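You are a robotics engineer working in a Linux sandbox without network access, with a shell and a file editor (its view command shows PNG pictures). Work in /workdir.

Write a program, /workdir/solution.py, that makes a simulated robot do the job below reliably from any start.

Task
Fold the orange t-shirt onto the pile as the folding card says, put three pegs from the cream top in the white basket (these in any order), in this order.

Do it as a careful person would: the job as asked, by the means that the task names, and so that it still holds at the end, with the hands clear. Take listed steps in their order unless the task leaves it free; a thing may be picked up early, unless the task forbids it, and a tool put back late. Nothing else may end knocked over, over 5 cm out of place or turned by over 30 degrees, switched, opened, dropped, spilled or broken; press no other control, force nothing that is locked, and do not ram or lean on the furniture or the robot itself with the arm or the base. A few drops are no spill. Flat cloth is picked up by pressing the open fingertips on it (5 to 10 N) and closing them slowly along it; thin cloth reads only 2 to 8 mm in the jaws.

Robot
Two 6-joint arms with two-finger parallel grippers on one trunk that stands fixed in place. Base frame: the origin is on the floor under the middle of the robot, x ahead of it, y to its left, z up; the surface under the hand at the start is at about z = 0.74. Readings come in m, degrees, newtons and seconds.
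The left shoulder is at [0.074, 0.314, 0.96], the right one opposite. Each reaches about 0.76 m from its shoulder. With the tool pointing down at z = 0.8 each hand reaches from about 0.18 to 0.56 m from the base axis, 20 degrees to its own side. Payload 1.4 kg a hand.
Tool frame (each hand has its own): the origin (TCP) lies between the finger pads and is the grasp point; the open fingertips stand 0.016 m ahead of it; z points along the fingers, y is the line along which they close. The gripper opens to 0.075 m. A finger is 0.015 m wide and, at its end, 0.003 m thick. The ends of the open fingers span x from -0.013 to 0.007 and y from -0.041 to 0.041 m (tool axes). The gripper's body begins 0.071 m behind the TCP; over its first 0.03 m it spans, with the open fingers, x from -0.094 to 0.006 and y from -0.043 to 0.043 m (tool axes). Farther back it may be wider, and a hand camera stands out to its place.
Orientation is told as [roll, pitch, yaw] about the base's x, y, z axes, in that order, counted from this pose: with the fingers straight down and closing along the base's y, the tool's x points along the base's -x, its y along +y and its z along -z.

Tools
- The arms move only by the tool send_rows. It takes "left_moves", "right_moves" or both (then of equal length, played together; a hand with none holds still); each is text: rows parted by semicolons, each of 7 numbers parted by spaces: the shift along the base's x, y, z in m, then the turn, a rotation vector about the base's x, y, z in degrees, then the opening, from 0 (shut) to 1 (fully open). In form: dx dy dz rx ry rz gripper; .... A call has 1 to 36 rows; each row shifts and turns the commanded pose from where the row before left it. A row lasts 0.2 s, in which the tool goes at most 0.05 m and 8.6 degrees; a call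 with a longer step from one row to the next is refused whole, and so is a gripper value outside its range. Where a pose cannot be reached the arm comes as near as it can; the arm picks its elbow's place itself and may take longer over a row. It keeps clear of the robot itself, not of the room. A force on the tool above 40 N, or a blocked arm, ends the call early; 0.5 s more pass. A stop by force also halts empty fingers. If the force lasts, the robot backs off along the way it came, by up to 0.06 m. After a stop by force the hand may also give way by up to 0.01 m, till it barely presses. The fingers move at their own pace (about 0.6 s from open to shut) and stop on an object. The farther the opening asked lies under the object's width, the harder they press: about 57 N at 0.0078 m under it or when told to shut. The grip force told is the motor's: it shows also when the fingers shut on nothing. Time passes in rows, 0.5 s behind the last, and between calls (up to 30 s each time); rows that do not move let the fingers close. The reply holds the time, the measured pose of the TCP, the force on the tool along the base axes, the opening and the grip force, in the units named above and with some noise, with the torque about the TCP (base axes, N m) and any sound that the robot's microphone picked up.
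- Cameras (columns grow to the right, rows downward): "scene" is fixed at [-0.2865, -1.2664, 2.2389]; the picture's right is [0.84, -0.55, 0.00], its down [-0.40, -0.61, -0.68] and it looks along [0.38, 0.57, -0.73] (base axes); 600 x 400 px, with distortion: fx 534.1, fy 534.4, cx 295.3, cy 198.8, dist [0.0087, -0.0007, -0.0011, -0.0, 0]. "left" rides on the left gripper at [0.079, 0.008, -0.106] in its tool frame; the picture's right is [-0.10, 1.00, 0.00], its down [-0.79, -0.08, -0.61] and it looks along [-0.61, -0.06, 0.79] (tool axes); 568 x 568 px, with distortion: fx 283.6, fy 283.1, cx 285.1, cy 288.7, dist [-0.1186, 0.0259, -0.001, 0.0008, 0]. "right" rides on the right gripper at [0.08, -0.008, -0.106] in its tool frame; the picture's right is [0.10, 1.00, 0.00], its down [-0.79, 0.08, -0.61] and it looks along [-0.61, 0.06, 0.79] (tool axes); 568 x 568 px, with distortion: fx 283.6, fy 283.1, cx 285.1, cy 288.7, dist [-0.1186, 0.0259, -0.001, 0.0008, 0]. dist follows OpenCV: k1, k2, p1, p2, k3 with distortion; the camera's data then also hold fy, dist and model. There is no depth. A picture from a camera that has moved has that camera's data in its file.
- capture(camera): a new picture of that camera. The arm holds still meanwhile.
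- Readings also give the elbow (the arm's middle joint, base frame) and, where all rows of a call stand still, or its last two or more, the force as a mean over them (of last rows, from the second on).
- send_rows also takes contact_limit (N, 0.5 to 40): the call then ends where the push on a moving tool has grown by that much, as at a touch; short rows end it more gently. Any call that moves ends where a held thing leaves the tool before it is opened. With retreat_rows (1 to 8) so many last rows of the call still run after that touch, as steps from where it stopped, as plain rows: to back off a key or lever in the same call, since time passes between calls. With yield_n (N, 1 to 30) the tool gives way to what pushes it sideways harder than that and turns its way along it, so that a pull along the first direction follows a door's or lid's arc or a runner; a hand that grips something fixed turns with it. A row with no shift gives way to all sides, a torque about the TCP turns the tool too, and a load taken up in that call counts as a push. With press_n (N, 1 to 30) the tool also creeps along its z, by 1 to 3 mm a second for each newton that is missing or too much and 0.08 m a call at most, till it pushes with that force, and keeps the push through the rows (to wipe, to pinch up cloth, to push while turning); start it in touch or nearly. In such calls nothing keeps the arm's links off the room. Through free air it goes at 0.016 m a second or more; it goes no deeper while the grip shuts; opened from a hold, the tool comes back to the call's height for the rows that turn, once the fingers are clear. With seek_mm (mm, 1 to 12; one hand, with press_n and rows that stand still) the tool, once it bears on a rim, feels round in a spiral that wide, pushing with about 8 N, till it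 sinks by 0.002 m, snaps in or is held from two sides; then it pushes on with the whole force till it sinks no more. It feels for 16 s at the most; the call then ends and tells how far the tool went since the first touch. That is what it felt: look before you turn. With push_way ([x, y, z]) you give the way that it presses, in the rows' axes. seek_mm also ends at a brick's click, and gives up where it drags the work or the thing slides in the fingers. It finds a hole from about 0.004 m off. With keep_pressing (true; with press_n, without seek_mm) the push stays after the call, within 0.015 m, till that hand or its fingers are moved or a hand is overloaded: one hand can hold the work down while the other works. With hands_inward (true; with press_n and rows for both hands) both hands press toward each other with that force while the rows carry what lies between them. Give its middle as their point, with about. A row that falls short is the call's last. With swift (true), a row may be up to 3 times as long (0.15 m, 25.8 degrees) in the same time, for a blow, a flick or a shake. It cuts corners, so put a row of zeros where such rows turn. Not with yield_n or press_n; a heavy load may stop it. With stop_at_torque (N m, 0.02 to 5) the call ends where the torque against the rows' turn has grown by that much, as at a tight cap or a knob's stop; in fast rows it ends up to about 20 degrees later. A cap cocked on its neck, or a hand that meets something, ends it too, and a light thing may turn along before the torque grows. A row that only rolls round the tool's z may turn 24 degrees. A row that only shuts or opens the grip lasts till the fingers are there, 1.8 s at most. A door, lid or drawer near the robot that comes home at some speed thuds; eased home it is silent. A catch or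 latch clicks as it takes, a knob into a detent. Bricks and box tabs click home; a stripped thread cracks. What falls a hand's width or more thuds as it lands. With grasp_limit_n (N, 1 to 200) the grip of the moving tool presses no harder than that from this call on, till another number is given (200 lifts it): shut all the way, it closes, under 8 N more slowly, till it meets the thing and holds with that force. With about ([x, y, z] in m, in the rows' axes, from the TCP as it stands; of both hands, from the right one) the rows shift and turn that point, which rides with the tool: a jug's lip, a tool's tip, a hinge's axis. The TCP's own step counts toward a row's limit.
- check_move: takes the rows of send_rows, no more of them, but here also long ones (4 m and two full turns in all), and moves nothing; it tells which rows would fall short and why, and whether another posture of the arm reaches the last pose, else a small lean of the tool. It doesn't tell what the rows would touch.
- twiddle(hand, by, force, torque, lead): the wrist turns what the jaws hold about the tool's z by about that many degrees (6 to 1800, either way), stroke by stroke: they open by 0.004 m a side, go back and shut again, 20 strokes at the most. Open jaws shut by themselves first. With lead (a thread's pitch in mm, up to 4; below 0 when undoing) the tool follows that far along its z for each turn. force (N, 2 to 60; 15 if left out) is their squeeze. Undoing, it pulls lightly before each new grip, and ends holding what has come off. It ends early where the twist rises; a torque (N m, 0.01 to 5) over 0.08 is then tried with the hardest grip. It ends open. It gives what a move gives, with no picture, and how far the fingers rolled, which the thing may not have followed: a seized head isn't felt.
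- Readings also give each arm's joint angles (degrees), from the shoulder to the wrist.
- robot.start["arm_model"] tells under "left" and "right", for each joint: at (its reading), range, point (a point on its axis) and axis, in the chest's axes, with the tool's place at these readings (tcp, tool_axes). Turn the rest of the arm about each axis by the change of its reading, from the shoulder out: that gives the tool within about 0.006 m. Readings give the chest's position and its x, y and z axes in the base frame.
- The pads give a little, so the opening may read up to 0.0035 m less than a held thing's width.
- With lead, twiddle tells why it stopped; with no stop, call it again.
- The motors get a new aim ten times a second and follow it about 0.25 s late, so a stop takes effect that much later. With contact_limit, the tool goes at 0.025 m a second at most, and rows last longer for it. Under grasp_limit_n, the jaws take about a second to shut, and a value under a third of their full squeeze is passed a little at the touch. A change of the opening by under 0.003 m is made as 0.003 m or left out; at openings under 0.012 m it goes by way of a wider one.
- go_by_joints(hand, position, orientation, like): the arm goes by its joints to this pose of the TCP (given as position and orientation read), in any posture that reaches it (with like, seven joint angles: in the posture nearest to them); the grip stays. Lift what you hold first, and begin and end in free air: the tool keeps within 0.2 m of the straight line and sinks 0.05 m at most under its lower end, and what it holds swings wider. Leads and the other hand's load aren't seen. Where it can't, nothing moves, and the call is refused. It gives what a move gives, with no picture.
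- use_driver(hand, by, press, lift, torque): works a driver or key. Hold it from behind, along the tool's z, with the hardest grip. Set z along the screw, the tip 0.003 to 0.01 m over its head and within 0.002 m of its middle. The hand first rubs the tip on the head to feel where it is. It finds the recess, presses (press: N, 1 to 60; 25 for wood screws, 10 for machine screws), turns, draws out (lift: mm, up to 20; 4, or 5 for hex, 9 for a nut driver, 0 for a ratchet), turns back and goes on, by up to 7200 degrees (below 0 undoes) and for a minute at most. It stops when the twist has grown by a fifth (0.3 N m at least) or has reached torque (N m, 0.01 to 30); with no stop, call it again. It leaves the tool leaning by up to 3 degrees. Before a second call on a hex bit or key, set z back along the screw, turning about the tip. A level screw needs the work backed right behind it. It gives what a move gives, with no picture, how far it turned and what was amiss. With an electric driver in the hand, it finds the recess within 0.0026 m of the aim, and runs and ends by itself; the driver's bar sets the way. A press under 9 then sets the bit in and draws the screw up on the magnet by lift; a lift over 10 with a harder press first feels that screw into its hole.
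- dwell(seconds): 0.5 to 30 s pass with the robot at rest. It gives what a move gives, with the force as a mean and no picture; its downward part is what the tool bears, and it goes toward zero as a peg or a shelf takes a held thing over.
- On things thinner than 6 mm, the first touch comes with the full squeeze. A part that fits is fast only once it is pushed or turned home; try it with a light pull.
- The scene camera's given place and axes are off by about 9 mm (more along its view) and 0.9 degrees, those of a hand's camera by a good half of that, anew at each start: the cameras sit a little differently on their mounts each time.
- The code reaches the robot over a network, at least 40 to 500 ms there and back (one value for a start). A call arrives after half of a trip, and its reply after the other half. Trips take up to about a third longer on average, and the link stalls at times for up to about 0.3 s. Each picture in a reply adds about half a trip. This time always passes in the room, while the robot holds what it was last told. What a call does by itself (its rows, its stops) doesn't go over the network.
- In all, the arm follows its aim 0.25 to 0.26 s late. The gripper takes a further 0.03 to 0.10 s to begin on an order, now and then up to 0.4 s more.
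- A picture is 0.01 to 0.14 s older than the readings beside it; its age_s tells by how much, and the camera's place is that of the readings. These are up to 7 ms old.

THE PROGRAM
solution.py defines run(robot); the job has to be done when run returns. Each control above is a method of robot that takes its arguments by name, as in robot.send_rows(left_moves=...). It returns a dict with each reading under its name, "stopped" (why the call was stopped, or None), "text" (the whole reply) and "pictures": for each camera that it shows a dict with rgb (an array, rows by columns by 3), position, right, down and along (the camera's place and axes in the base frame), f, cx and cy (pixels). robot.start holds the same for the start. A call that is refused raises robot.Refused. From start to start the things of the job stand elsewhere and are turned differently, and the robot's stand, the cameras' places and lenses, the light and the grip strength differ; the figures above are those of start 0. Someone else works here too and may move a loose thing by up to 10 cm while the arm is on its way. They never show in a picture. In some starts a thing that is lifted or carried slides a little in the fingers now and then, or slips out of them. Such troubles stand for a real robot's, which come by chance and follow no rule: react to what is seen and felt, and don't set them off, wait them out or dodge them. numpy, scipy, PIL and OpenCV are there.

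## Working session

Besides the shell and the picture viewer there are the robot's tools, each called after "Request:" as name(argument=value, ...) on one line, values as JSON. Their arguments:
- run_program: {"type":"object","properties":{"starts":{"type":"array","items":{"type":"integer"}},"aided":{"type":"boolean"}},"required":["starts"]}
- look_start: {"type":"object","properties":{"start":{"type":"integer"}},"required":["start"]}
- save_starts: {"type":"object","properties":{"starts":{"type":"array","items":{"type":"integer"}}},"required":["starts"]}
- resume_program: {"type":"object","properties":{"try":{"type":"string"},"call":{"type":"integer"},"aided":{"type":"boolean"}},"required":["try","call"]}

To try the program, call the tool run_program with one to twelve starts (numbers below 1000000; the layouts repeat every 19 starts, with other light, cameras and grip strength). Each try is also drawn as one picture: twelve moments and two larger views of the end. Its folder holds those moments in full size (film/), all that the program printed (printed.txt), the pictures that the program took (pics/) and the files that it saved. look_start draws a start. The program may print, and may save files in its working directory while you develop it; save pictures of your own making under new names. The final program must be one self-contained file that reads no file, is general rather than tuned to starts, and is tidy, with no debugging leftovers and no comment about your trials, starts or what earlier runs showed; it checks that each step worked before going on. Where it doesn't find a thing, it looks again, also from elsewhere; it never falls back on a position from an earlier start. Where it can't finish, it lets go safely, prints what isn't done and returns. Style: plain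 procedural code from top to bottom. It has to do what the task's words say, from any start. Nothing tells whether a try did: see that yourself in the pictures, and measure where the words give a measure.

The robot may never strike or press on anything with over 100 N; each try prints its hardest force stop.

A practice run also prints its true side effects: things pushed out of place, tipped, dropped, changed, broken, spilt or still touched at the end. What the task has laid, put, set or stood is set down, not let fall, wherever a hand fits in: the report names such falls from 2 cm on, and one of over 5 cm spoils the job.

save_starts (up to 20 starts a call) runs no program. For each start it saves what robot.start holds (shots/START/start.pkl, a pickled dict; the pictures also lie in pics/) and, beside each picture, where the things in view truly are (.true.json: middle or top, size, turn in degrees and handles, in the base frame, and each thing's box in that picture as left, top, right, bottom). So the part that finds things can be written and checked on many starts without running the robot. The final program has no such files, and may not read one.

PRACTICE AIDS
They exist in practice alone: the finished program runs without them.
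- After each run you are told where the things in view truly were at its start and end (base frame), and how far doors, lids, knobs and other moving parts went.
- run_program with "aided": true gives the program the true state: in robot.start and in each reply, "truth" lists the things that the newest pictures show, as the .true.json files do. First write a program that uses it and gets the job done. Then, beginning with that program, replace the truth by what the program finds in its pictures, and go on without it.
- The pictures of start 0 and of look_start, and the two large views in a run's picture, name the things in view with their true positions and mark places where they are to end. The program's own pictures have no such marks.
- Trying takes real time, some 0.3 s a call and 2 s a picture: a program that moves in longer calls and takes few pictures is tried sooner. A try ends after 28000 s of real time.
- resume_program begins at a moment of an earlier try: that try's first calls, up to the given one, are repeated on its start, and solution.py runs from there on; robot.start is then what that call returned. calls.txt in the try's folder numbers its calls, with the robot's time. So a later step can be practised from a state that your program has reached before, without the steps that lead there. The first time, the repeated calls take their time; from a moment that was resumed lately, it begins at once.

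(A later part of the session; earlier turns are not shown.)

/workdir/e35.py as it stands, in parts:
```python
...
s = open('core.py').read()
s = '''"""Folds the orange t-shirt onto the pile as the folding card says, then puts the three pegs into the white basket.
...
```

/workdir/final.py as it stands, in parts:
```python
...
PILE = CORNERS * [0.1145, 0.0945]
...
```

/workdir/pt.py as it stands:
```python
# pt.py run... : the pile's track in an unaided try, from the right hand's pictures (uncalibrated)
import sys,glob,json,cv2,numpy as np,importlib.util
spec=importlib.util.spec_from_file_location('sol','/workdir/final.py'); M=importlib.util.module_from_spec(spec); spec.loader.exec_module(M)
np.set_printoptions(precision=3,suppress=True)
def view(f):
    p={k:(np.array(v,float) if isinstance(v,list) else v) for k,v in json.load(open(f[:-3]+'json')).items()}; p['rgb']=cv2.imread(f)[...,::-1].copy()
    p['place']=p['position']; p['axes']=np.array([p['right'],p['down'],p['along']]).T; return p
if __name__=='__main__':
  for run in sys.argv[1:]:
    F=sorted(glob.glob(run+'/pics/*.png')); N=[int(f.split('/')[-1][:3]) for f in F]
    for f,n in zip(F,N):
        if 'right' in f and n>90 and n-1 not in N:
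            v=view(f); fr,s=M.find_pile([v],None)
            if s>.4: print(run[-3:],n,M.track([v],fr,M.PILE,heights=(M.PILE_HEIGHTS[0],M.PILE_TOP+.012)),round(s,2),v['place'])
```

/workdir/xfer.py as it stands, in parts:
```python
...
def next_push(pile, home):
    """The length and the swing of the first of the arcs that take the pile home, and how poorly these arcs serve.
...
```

View /workdir/v/a.png

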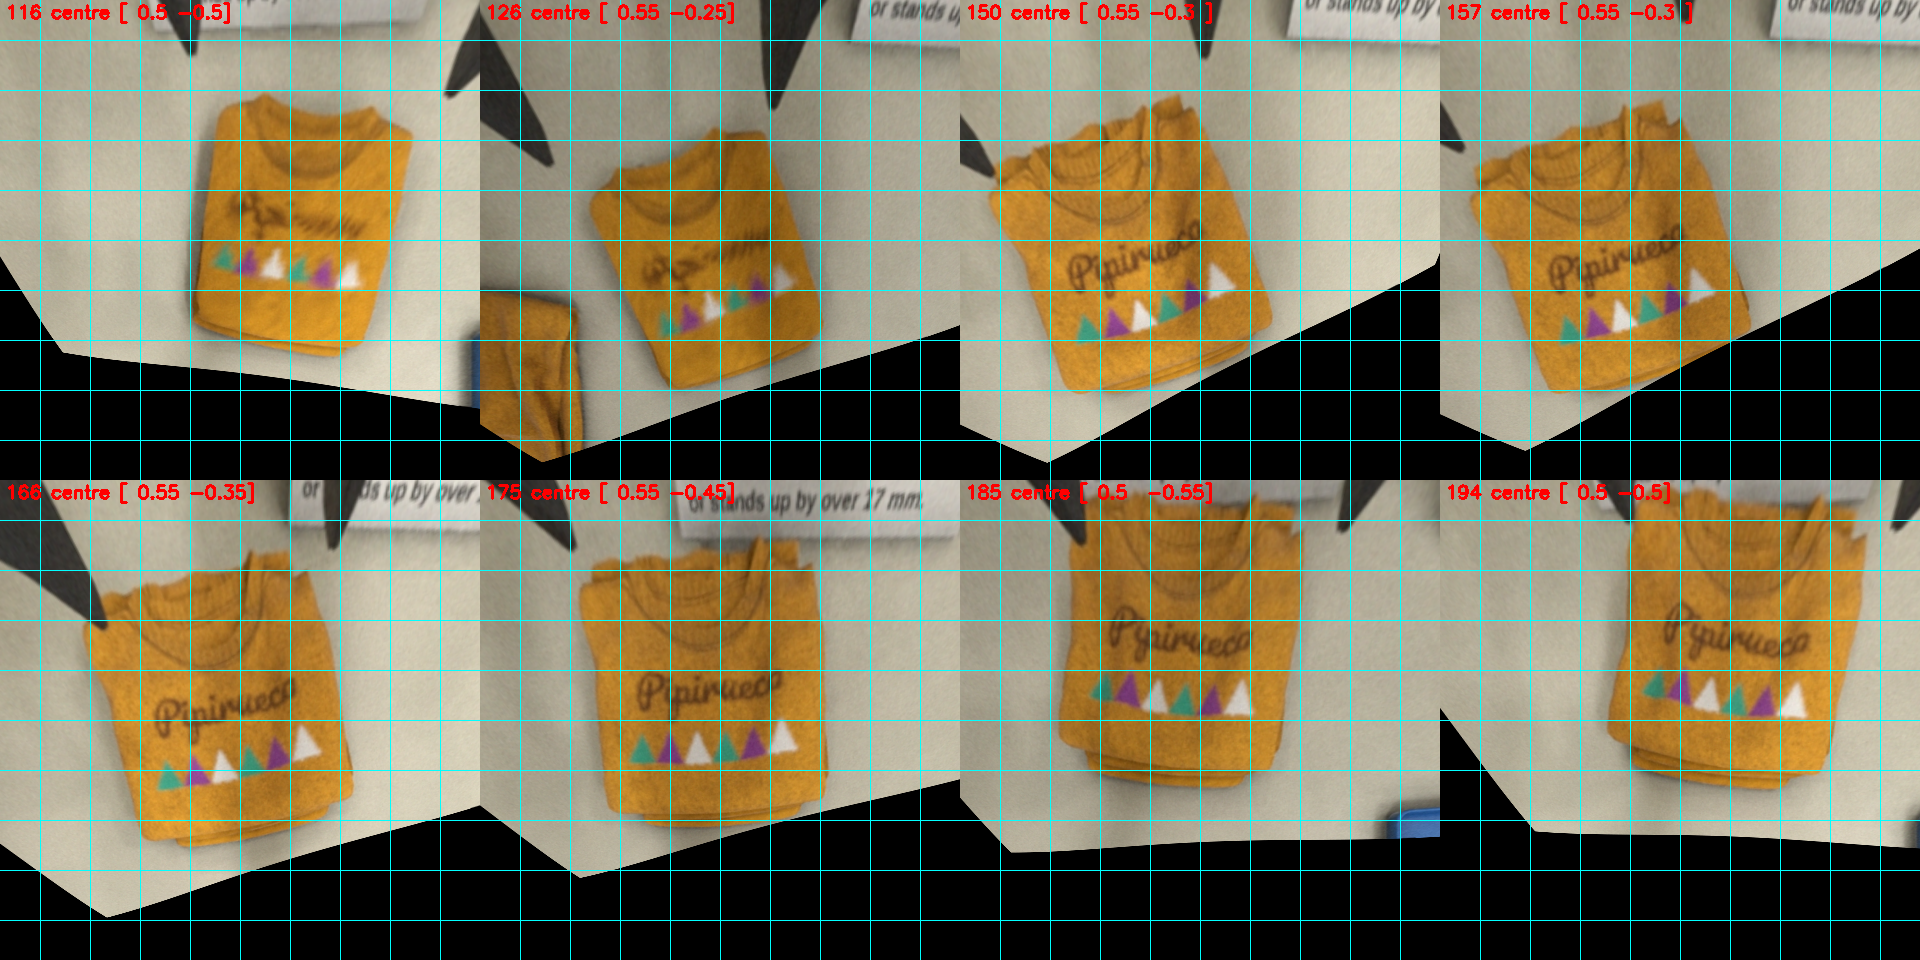

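```bash
cd /workdir && cat > dr2.py <<'E'
import sys,re,glob,pickle,numpy as np
from pt import M
np.set_printoptions(precision=2,suppress=True,linewidth=200)
arr=lambda s:np.array(s.split(),float)
for run in sorted(glob.glob('runs/029*')+glob.glob('runs/03[012]*')):
    t=open(run+'/say.txt').read()
    if 'laying place' not in t or 'HOME' not in t: continue
    m=re.search(r'^laying place \[(.*?)\] \[(.*?)\]',t,re.M); goal=arr(m[1]); home=goal-arr(m[2])
    D=[arr(x) for x in re.findall(r'^PILE \[(.*?)\]',t[m.end():t.index('MARK drawn')],re.M)]; drawn=pickle.load(open(run+'/mark_drawn.pkl','rb'))[2]['pile']
    H=arr(re.search(r'^HOME \[.*?\] true \[(.*?)\]',t,re.M)[1]); cmd=(goal[2]-home[2]-.4*(goal[1]-home[1]))/.6
    print(run[5:].ljust(13),'home',home,'goal-home',goal-home,'cmd %.2f'%cmd,'err',[(1000*(d-goal)).round().tolist() for d in D],'res %.1f %.1f'%(M.next_push(goal,home)[2],M.next_push(drawn,home)[2]),'end',H.round())
E
python3 dr2.py
```

```text
029_start118  home [ 0.38 -0.39 -0.03] goal-home [0.01 0.23 0.07] cmd -0.03 err [[-2.0, -3.0, -103.0]] res 0.5 0.1 end [ -1.   2. -87.]
029_start151  home [ 0.44 -0.57 -0.02] goal-home [-0.03  0.39  0.23] cmd 0.11 err [[8.0, -13.0, 43.0]] res 0.5 0.8 end [ -9.   1. -35.]
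029_start78   home [ 0.47 -0.66 -0.24] goal-home [-0.04  0.35  0.45] cmd 0.52 err [[7.0, 1.0, 64.0]] res 1.4 1.3 end [  22.   -3. -105.]
029_start89   home [ 0.47 -0.54 -0.04] goal-home [-0.05  0.34  0.15] cmd 0.02 err [[8.0, -3.0, -37.0]] res 0.8 0.8 end [ -0.   7. -70.]
029_start90   home [ 0.55 -0.6   0.24] goal-home [-0.09  0.37 -0.08] cmd -0.37 err [[9.0, -3.0, -198.0]] res 0.4 0.9 end [   5.   11. -192.]
029_start91   home [ 0.44 -0.63  0.17] goal-home [-0.03  0.38  0.  ] cmd -0.25 err [[6.0, -1.0, -147.0]] res 0.6 0.3 end [ 7. -0. 17.]
030_start100  home [ 0.45 -0.61  0.21] goal-home [-0.03  0.36 -0.07] cmd -0.37 err [[24.0, -16.0, 326.0]] res 0.7 6.7 end [ -22.   -1. -384.]
030_start77   home [ 0.44 -0.59 -0.32] goal-home [-0.01  0.41  0.45] cmd 0.48 err [[4.0, -4.0, 55.0]] res 1.3 1.3 end [0. 4. 0.]
030_start83   home [ 0.55 -0.58  0.16] goal-home [-0.11  0.26  0.23] cmd 0.20 err [[17.0, -7.0, 68.0]] res 0.9 0.9 end [ 0.  3. 52.]
030_start85   home [ 0.43 -0.64 -0.1 ] goal-home [-0.02  0.46  0.23] cmd 0.07 err [[6.0, -1.0, -74.0]] res 0.5 0.5 end [-8. -1. 70.]
030_start88   home [ 0.49 -0.55 -0.03] goal-home [-0.06  0.39  0.23] cmd 0.12 err [[7.0, -6.0, 29.0]] res 0.7 0.7 end [ 3.  2. 17.]
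031_start105  home [ 0.46 -0.61  0.46] goal-home [-0.08  0.37 -0.08] cmd -0.37 err [[4.0, -1.0, -240.0]] res 1.7 1.1 end [  7.  -5. -35.]
031_start109  home [ 0.55 -0.6   0.24] goal-home [-0.09  0.37 -0.08] cmd -0.37 err [[11.0, -14.0, -75.0]] res 0.4 0.4 end [  5. -10. -17.]
031_start110  home [ 0.44 -0.63  0.17] goal-home [-0.02  0.39 -0.07] cmd -0.38 err [[9.0, -4.0, -246.0]] res 0.6 0.7 end [ -6. -11.   0.]
031_start119  home [ 0.45 -0.61  0.21] goal-home [-0.04  0.36 -0.08] cmd -0.37 err [[10.0, -2.0, -172.0]] res 0.4 0.4 end [  1.  -4. -17.]
031_start137  home [ 0.39 -0.39 -0.03] goal-home [0.01 0.22 0.15] cmd 0.11 err [[-3.0, -6.0, 10.0]] res 0.8 0.9 end [  3.   1. -70.]
031_start170  home [ 0.44 -0.58  0.01] goal-home [-0.03  0.4   0.15] cmd -0.01 err [[7.0, -2.0, -89.0]] res 0.4 0.2 end [-1. -4.  0.]
032_start114  home [ 0.4  -0.49 -0.02] goal-home [0.01 0.31 0.07] cmd -0.08 err [[2.0, 5.0, -121.0]] res 0.4 0.0 end [ -3.  -1. -35.]
032_start116  home [ 0.47 -0.66 -0.24] goal-home [-0.04  0.34  0.45] cmd 0.52 err [[9.0, -4.0, 74.0]] res 1.4 1.3 end [  8.   9. -35.]
032_start117  home [ 0.39 -0.39  0.21] goal-home [-0.01  0.23 -0.07] cmd -0.28 err [[-2.0, 13.0, -127.0]] res 1.1 0.7 end [  2.  -2. -52.]
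032_start120  home [ 0.46 -0.45 -0.38] goal-home [0.02 0.27 0.45] cmd 0.57 err [[-3.0, -13.0, 105.0]] res 1.3 1.9 end [25. -3. 87.]
032_start130  home [ 0.49 -0.49 -0.4 ] goal-home [0.01 0.31 0.45] cmd 0.54 err [[1.0, -11.0, 67.0]] res 1.4 1.3 end [ 3.  6. 70.]
032_start138  home [ 0.45 -0.62  0.2 ] goal-home [-0.04  0.35  0.  ] cmd -0.23 err [[10.0, -9.0, -80.0]] res 0.6 0.7 end [  9.  -3. -17.]
```

```bash
cd /workdir; ls; cat xfer.py
```

```text
D.pkl
b1.py
b2.py
bk.py
bk2.py
build.sh
clear.py
cloth.py
consts.py
core.py
crop.py
ctop.py
dev.py
dr.py
dr2.py
e31.py
e32.py
e33.py
e34.py
e35.py
ed.py
ep.py
exp.py
fc.py
film.py
fin.py
final.py
fl.py
fold.py
fric.py
half.py
hg.py
hg2.py
hm.py
kin.py
lat.py
lay.py
lib0.py
lint.py
meas.py
mock.py
mont.py
mv.py
mv2.py
obs.py
old
p1.py
p2.py
pb.py
pe.py
pegs.py
ph.py
ph2.py
pics
pp.py
pt.py
pv.py
r1.py
rbuild.sh
rep.sh
replay.py
row.py
runs
see.py
sh.py
sh2.py
sheet.py
shots
solution.py
start0
stiff.py
strip.py
sv.py
t1.py
t2.py
t3.py
tb.py
te.py
tips.py
top.py
tr.py
turn.py
tv.py
tv2.py
tw.py
up.py
up2.py
up3.py
v
var.json
vh.py
views.pkl
viz.py
vv.py
wl.py
xfer.py
zoom.py


# ---------------------------------------------------------------- onto the pile

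def measure_packet(job, packet):
    """The folded shirt's frame, from its middle toward its collar, and the pictures that show it."""
    views = overview(job, packet[:2] - [0.02, 0])
    fitted = find_near(job, views, packet, PACKET, PACKET_HEIGHTS[1])
    fitted = track(views, fitted, PACKET, np.array([True, False, True, True]), PACKET_HEIGHTS)
    say("PACKET", fitted, (fitted - packet) * 1000)
    return fitted, views


def turning_place(job, packet):
    """A free place for the packet, turned round, so far to the left that the pile finds room within both hands' reach."""
    points, things = filled(PACKET), things_on_table(job)
    angle = np.clip(0.2, job["pile"][2] - 0.26, job["pile"][2] + 0.26)
    wanted = max(0.08, job["pile"][1] + 0.42)
    places = [np.array([x, y, np.pi + angle]) for x in np.arange(0.36, 0.51, 0.01) for y in np.arange(-0.16, 0.17, 0.01)]
    return cheapest(places, lambda place: 4 * abs(place[1] - wanted) + 1.5 * place[0],
                    lambda place: max(crowding(job, things, to_world(packet + share * (place - packet), points))
                                      for share in (0.3, 0.55, 0.7, 0.85, 1.0)))


def turn_packet(job, packet):
    """Slides the packet round, a quarter turn at a time, till its collar is toward the robot."""
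    stage("packet")
    packet = measure_packet(job, packet)[0]
    mark(job, "half", shirt=packet)
    goal = turning_place(job, packet)
    for _ in range(4):
        stage(f"round{_}")
        then = (packet + goal) / 2 if goal[2] - packet[2] > 2.0 else goal
        holds = {}
        for hand in HANDS:
            spot = SIDE[hand] * heading((np.pi - packet[2] - then[2]) / 2)
            spot *= min(0.086, 0.068 / max(abs(spot[1]), 0.1))
            holds[hand] = (spot, steady_yaw(job, hand, spot, packet, then), 0.32)
        slide(job, holds, frames_between(packet, then, CENTRE), CLOTH + 0.005, hover=0.055)
        packet = measure_packet(job, then)[0]
        mark(job, f"round{_}", shirt=packet)
        if abs(packet[2] - goal[2]) < 0.25 and np.linalg.norm(packet[:2] - goal[:2]) < 0.035:
            return packet
    raise Trouble("the folded t-shirt does not turn round")


def look_at_pile(job, height=0.34):
    out = bearing(job["pile"][:2] - job["right"]["base"])
    return look_at(job, "right", job["pile"][:2], out + np.clip(job["pile"][2] - out, -0.35, 0.35), height)


def measure_pile(job, top, packet=None):
    """Looks at the pile again, and once more if it is not where it was thought to be; returns the picture."""
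    for height in (0.34, 0.34, 0.4):
        view = look_at_pile(job, height)
        found, seen = find_pile([view], None if packet is None else to_world(packet, PACKET))
        pile = track([view], found, PILE, heights=(PILE_HEIGHTS[0], top - 0.01))
        say("PILE", pile, (pile - job["pile"]) * 1000, "error", (pile - true_pile(job)) * 1000, seen, "stack", true_stack())
        if seen > 0.4:
            moved, job["pile"] = np.linalg.norm(pile[:2] - job["pile"][:2]), pile
            if moved < 0.04:
                return view
    raise Trouble("the pile is not to be seen")


def next_push(pile, home):
    """The length and the swing of the first of the arcs that take the pile home, and how poorly these arcs serve.

    Pushed by its left side, the pile only goes straight away from the fingers, so it has to be steered.
    """
    distance, slant = np.linalg.norm(home[:2] - pile[:2]), wrap(bearing(home[:2] - pile[:2]) - pile[2] + np.pi / 2)
    count = int(distance / 0.14) + 1
    shares, most = (np.arange(count, 0, -1) - 0.5) / count, 1.9 * distance / count
    slope = np.vstack([shares * distance / 0.012, np.ones(count) / 0.12, np.eye(count) / 0.25])
    wanted = np.r_[slant * distance / 0.012, (home[2] - pile[2]) / 0.12, np.zeros(count)]
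    swings = np.clip(np.linalg.lstsq(slope, wanted, rcond=None)[0], -most, most)
    return distance / count * np.cos(slant - shares @ swings), swings[0], np.linalg.norm(slope @ swings - wanted)


def laying_place(job, packet):
    """A free place beside the packet where both hands reach over the pile, and from where it can be pushed back."""
    home, things, points = job["pile"], things_on_table(job)[1:], filled(PILE)

    def awkward(place):
        twist = place[2] - bearing(to_world(place, [-0.13, -0.15]) - job["right"]["base"])
        near = np.linalg.norm(to_world(place, [-0.14, -LANE]) - job["right"]["base"])
        far = np.linalg.norm(to_world(place, [0.12, LANE]) - job["left"]["base"])
        return (0.3 * np.linalg.norm(place[:2] - home[:2]) + 0.2 * abs(place[2] - home[2])
                + 0.12 * next_push(place, home)[2] ** 2 + 0.8 * max(twist - 0.4, 0.0)
                + 10 * max(0.228 - near, 0.0) + 6 * max(far - 0.6, 0.0) + 12 * max(far - 0.7, 0.0)
                + 3 * max(0.25 - to_world(place, PILE)[:, 0].min(), 0.0))

    def crowded(place):
        way = [home + share * (place - home) for share in (0.2, 0.4, 0.7, 1.0)]
        return (crowding(job, [(packet, PACKET[1] + 0.02)], to_world(place, points))
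                + max(crowding(job, things, to_world(step, points)) for step in way))

    places = [np.array([x, y, home[2] + swing]) for x in np.arange(0.35, 0.51, 0.015)
              for y in np.arange(-0.36, -0.05, 0.01) for swing in np.arange(-0.075, 0.46, 0.075)]
    return cheapest(places, awkward, crowded)


def draw_pile(job, packet):
    """Slides the pile to where both hands reach over it."""
    goal = laying_place(job, packet)
    for _ in range(3):
        yaw = bearing(job["pile"][:2] - job["right"]["base"])
        travel(job, {"right": over(job, "right", job["pile"], tool_axes(yaw), 0.12) + (1.0,)})
        swing = (goal[2] - job["pile"][2] - 0.4 * (goal[1] - job["pile"][1])) / 0.6
        frames = frames_between(job["pile"], np.r_[goal[:2], job["pile"][2] + swing], CENTRE)
        slide(job, {"right": (CENTRE, yaw, 0.0)}, frames, PILE_TOP + 0.001, opening=0.07, hover=0.05, force=8.0)
        job["pile"] = goal
        stage("drawn")
        view = measure_pile(job, PILE_TOP, packet)
        if np.linalg.norm(job["pile"][:2] - goal[:2]) < 0.03:
            break
    job["pile"] = track([view] + overview(job, job["pile"][:2]), job["pile"], PILE, heights=PILE_HEIGHTS)
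    say("BOTH", (job["pile"] - true_pile(job)) * 1000)
    mark(job, "drawn", pile=job["pile"])


def take_packet(job, packet):
    """Pinches the packet by the corners of its open end, which is toward the robot; returns what pinch_end does."""
    stage("end")
    for least in (0.005, 0.0041):
        packet, views = measure_packet(job, packet)
        mark(job, "end", shirt=packet)
        held = pinch_end(job, views, shifted(packet, 0.1) - [0, 0, np.pi], OPEN_END, least)
        if held is not None:
            return held
    raise Trouble("the fingers do not get hold of the folded t-shirt")


def hanging_skew(job):
    """How askew the hanging packet would come to lie: the edge that swings toward a camera seems to hang lower."""
    left, right = (true_pose(job, hand)[0] for hand in HANDS)
    frame, lengths = np.r_[(left + right)[:2] / 2, bearing(left - right) - np.pi / 2], []
    u, below = np.meshgrid(np.arange(-0.06, 0.08, 0.002), np.arange(0.05, 0.26, 0.002))
    for hand in HANDS:
        view = look(job, hand)
        keep(view, tag="hanging")
        points = to_world(frame, np.dstack([u, np.full(u.shape, SIDE[hand] * HALF_WIDTH)]))
        cloth = sample(view, orange_mask(view), points, (left[2] + right[2]) / 2 - below)
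        lengths.append(below[cloth.any(1).argmin(), 0])
    say("lengths", lengths)
    return np.clip(-0.03 - 1.6 * (lengths[0] - lengths[1]), -0.12, 0.04) if min(lengths) > 0.09 else -0.03


def turn_over(job, packet):
    """Lifts the packet by its open end and lays it on the pile, fold first, so that its print comes up."""
    first, aside, v, more = take_packet(job, packet)
    high, top, taut = PILE_TOP + 0.205, PILE_TOP + 0.152, v + 0.003
    carry_end(job, [(shifted(first, 0.3 * z), CLOTH + z, min(v + 0.03 * z, taut))
                    for z in np.linspace(0.016, high - CLOTH, 11)])
    say("hanging", [job["reply"][hand + "_width"] for hand in HANDS], [job["reply"][hand + "_gripper_force"] for hand in HANDS], more)
    pile = shifted(job["pile"] - [0, 0, hanging_skew(job)], 0.0, aside + 0.005)
    near, far = shifted(pile, -PILE[1, 0] - 0.032), shifted(pile, 0.058 - 0.3 * sum(more.values()))
    carry_end(job, [(step, high, taut) for step in frames_between(shifted(first, 0.3 * (high - CLOTH)), near, CENTRE)[1:]]
              + [(near, z, taut) for z in np.linspace(high, top, 4)])
    say("over", *miss(job, HANDS))
    carry_end(job, arch(near, far, top, PILE_TOP + 0.016, taut, 1.8))
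    say("landed", *miss(job, HANDS), true_on_pile())
    let_go(job, {hand: (1.1 + 18 * more[hand]) * heading(far[2] + SIDE[hand] * 0.1) for hand in HANDS}, 0.33)


def pat_flat(job, hand):
    """Presses the shirt on the pile down with the open fingertips, across its middle and near its corners."""
    pile, legs = job["pile"], []
    for spot in ([0, -0.05], [0, 0], [0, 0.05], [-0.075, 0.045], [-0.075, -0.045], [0.07, -0.045], [0.07, 0.045]):
        tip, axes = within_reach(job, hand, at(to_world(pile, spot), PILE_TOP + 0.002), tool_axes(pile[2]))
        above = within_reach(job, hand, tip + 0.055 * UP, axes) + (0.7,)
        legs += [(FAST, {hand: above}), (0.02, {hand: (tip, axes, 0.7)}), (FAST, {}), (FAST, {hand: above})]
    move(job, *legs)


def push_pile(job, length, swing):
    """Pushes the pile along this arc with the open fingertips low against its left side.

    Where the arm stretches out, its joints' friction holds the hand up, so the hand is aimed lower there.
    """
    hand, pile = "right", job["pile"]
    frames = [np.r_[pile[:2] + share * length * heading(pile[2] - np.pi / 2 + share * swing / 2), pile[2] + share * swing]
              for share in np.linspace(0, 1, int(length / 0.02) + 3)]
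    spot = np.array([np.clip(-0.022 * swing / length, -0.036, 0.04), PILE[1, 1] + 0.004])
    stretching = [unit(to_world(frame, spot) - job[hand]["base"]) @ heading(frame[2] - np.pi / 2) for frame in frames]
    lows = np.interp(stretching, [0.15, 0.45], [0.0145, 0.009])
    stations = ([(pile, 0.03, 0.1)]
                + [(pile, 0.03 * share, lows[0] + share * (0.016 - lows[0])) for share in (1, 0.67, 0.33)]
                + [(frame, 0.0, low) for frame, low in zip(frames, lows)]
                + [(frames[-1], 0.025, 0.018), (frames[-1], 0.03, 0.1)])
    ways = [[(at(to_world(frame, spot + [0, off]), TABLE + z), tool_axes(frame[2] + yaw, lean))
             for frame, off, z in stations] for yaw, lean in ((np.pi / 2, -0.3), (-np.pi / 2, 0.66))]
    poses = min(ways, key=lambda poses: max(strain(job, {hand: pose}) for pose in (poses[1], poses[-3])))
    say("push", np.array([length, swing]), [[round(float(strain(job, {hand: pose})), 2) for pose in (poses[1], poses[-3])] for poses in ways], np.array(stretching)[[0, -1]])
    poses = [within_reach(job, hand, *pose) + (1.0,) for pose in poses]
    travel(job, {hand: poses[0]})
    move(job, (0.025, {hand: poses[1]}))
    trim(job, [hand], np.array([1, 1, 0.3]))
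    for part in [[2, 3, 4]] + np.array_split(np.arange(5, len(poses) - 2), 2):
        carry(job, {hand: [poses[i] for i in part]})
        say("pushed", *miss(job, [hand]), job["reply"][hand + "_force"][2], round(1000 * (true_pose(job, hand)[0][2] - TABLE)))
        job[hand]["trim"] += np.clip(0.6 * (TABLE + 0.0105 - true_pose(job, hand)[0][2]), -0.005, 0.003) * UP
    move(job, (0.02, {hand: poses[-2]}), (FAST, {hand: poses[-1]}))
    job["pile"] = frames[-1]


def push_home(job, home):
    """Pushes the pile back to where it stood, a stretch at a time; tells whether it is there."""
    stage("home")
    known = job["pile"]
    measure_pile(job, PILE_TOP + 0.022)
    skew = np.array([0, 0, np.clip(job["pile"][2] - known[2], -0.15, 0.15)])
    for _ in range(7):
        job["pile"] = job["pile"] - skew
        length, swing, _ = next_push(job["pile"], home)
        if length < 0.02:
            break
        push_pile(job, length + 0.005, swing)
        measure_pile(job, PILE_TOP + 0.022)
    say("HOME", (job["pile"] - home) * 1000, "true", (true_pile(job) - job["true home"]) * 1000, true_on_pile())
    mark(job, "home", pile=job["pile"])
    return np.linalg.norm(job["pile"][:2] - home[:2]) < 0.045 and abs(job["pile"][2] - home[2]) < 0.45


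def print_patches(view, packet, z):
    """How many of the print's coloured patches the picture shows on a folded shirt."""
    r, g, b = np.moveaxis(sample(view, smooth(view), grid(packet, (-0.1, 0.05), (-0.13, 0.13), 0.0015), z), -1, 0)
    colours, count = (b > 0.55 * r) * (1 + (g > 0.8 * r) + (g > 1.2 * r)), 0
    for colour in (1, 2, 3):
        mask = cv2.morphologyEx((colours == colour).astype(np.uint8), cv2.MORPH_OPEN, np.ones((3, 3), np.uint8))
        areas = cv2.connectedComponentsWithStats(mask)[2][1:, cv2.CC_STAT_AREA]
        count += np.sum((35 < areas) & (areas < 300))
    return count


def check_print(job):
    if print_patches(look_at_pile(job), job["pile"], PILE_TOP + 0.018) < 3:
        raise Trouble("the t-shirt does not lie on the pile with its print up")


def check_square(job):
    """Says so if the picture shows cloth well outside the pile's outline."""
    view = look_at_pile(job)
    points = grid(job["pile"], (-0.18, 0.18), (-0.16, 0.16), 0.004)
    uv = to_frame(job["pile"], points[sample(view, orange_mask(view), points, PILE_TOP) > 0])
    outside = (np.abs(uv) > PILE[1] + 0.02).any(1).sum()
    mark(job, "patted", pile=job["pile"])
    say("SQUARE", outside, "true", true_on_pile(), "pile", (true_pile(job) - job["pile"]) * 1000)
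    if outside > 20:
        print("Not done well: a part of the t-shirt sticks out from the pile.")


def lay_on_pile(job, packet):
    """Draws the pile near, turns the packet over onto it, pats it flat and pushes the pile back."""
    stage("pile")
    measure_pile(job, PILE_TOP, packet)
    home = job["pile"]
    job["true home"] = true_pile(job)  # dev
    try:
        draw_pile(job, packet)
        turn_over(job, packet)
        park(job, ["left"])
        stage("done")
        check_print(job)
        mark(job, "done", pile=job["pile"])
        say("DONE", true_on_pile())
        pat_flat(job, "right")
        stage("patted")
        check_square(job)
    except Trouble:
        free_hands(job)
        park(job, ["left"])
        raise
    finally:
        if not push_home(job, home):
            print("Not done: the pile is not back in its place.")
```

```bash
cd /workdir; cat runs/033_start207/printed.txt; cat dr2.py; cat pt.py
```

```text
import sys,re,glob,pickle,numpy as np
from pt import M
np.set_printoptions(precision=2,suppress=True,linewidth=200)
arr=lambda s:np.array(s.split(),float)
for run in sorted(glob.glob('runs/029*')+glob.glob('runs/03[012]*')):
    t=open(run+'/say.txt').read()
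    if 'laying place' not in t or 'HOME' not in t: continue
    m=re.search(r'^laying place \[(.*?)\] \[(.*?)\]',t,re.M); goal=arr(m[1]); home=goal-arr(m[2])
    D=[arr(x) for x in re.findall(r'^PILE \[(.*?)\]',t[m.end():t.index('MARK drawn')],re.M)]; drawn=pickle.load(open(run+'/mark_drawn.pkl','rb'))[2]['pile']
    H=arr(re.search(r'^HOME \[.*?\] true \[(.*?)\]',t,re.M)[1]); cmd=(goal[2]-home[2]-.4*(goal[1]-home[1]))/.6
    print(run[5:].ljust(13),'home',home,'goal-home',goal-home,'cmd %.2f'%cmd,'err',[(1000*(d-goal)).round().tolist() for d in D],'res %.1f %.1f'%(M.next_push(goal,home)[2],M.next_push(drawn,home)[2]),'end',H.round())
# pt.py run... : the pile's track in an unaided try, from the right hand's pictures (uncalibrated)
import sys,glob,json,cv2,numpy as np,importlib.util
spec=importlib.util.spec_from_file_location('sol','/workdir/final.py'); M=importlib.util.module_from_spec(spec); spec.loader.exec_module(M)
np.set_printoptions(precision=3,suppress=True)
def view(f):
    p={k:(np.array(v,float) if isinstance(v,list) else v) for k,v in json.load(open(f[:-3]+'json')).items()}; p['rgb']=cv2.imread(f)[...,::-1].copy()
    p['place']=p['position']; p['axes']=np.array([p['right'],p['down'],p['along']]).T; return p
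if __name__=='__main__':
  for run in sys.argv[1:]:
    F=sorted(glob.glob(run+'/pics/*.png')); N=[int(f.split('/')[-1][:3]) for f in F]
    for f,n in zip(F,N):
        if 'right' in f and n>90 and n-1 not in N:
            v=view(f); fr,s=M.find_pile([v],None)
            if s>.4: print(run[-3:],n,M.track([v],fr,M.PILE,heights=(M.PILE_HEIGHTS[0],M.PILE_TOP+.012)),round(s,2),v['place'])
```

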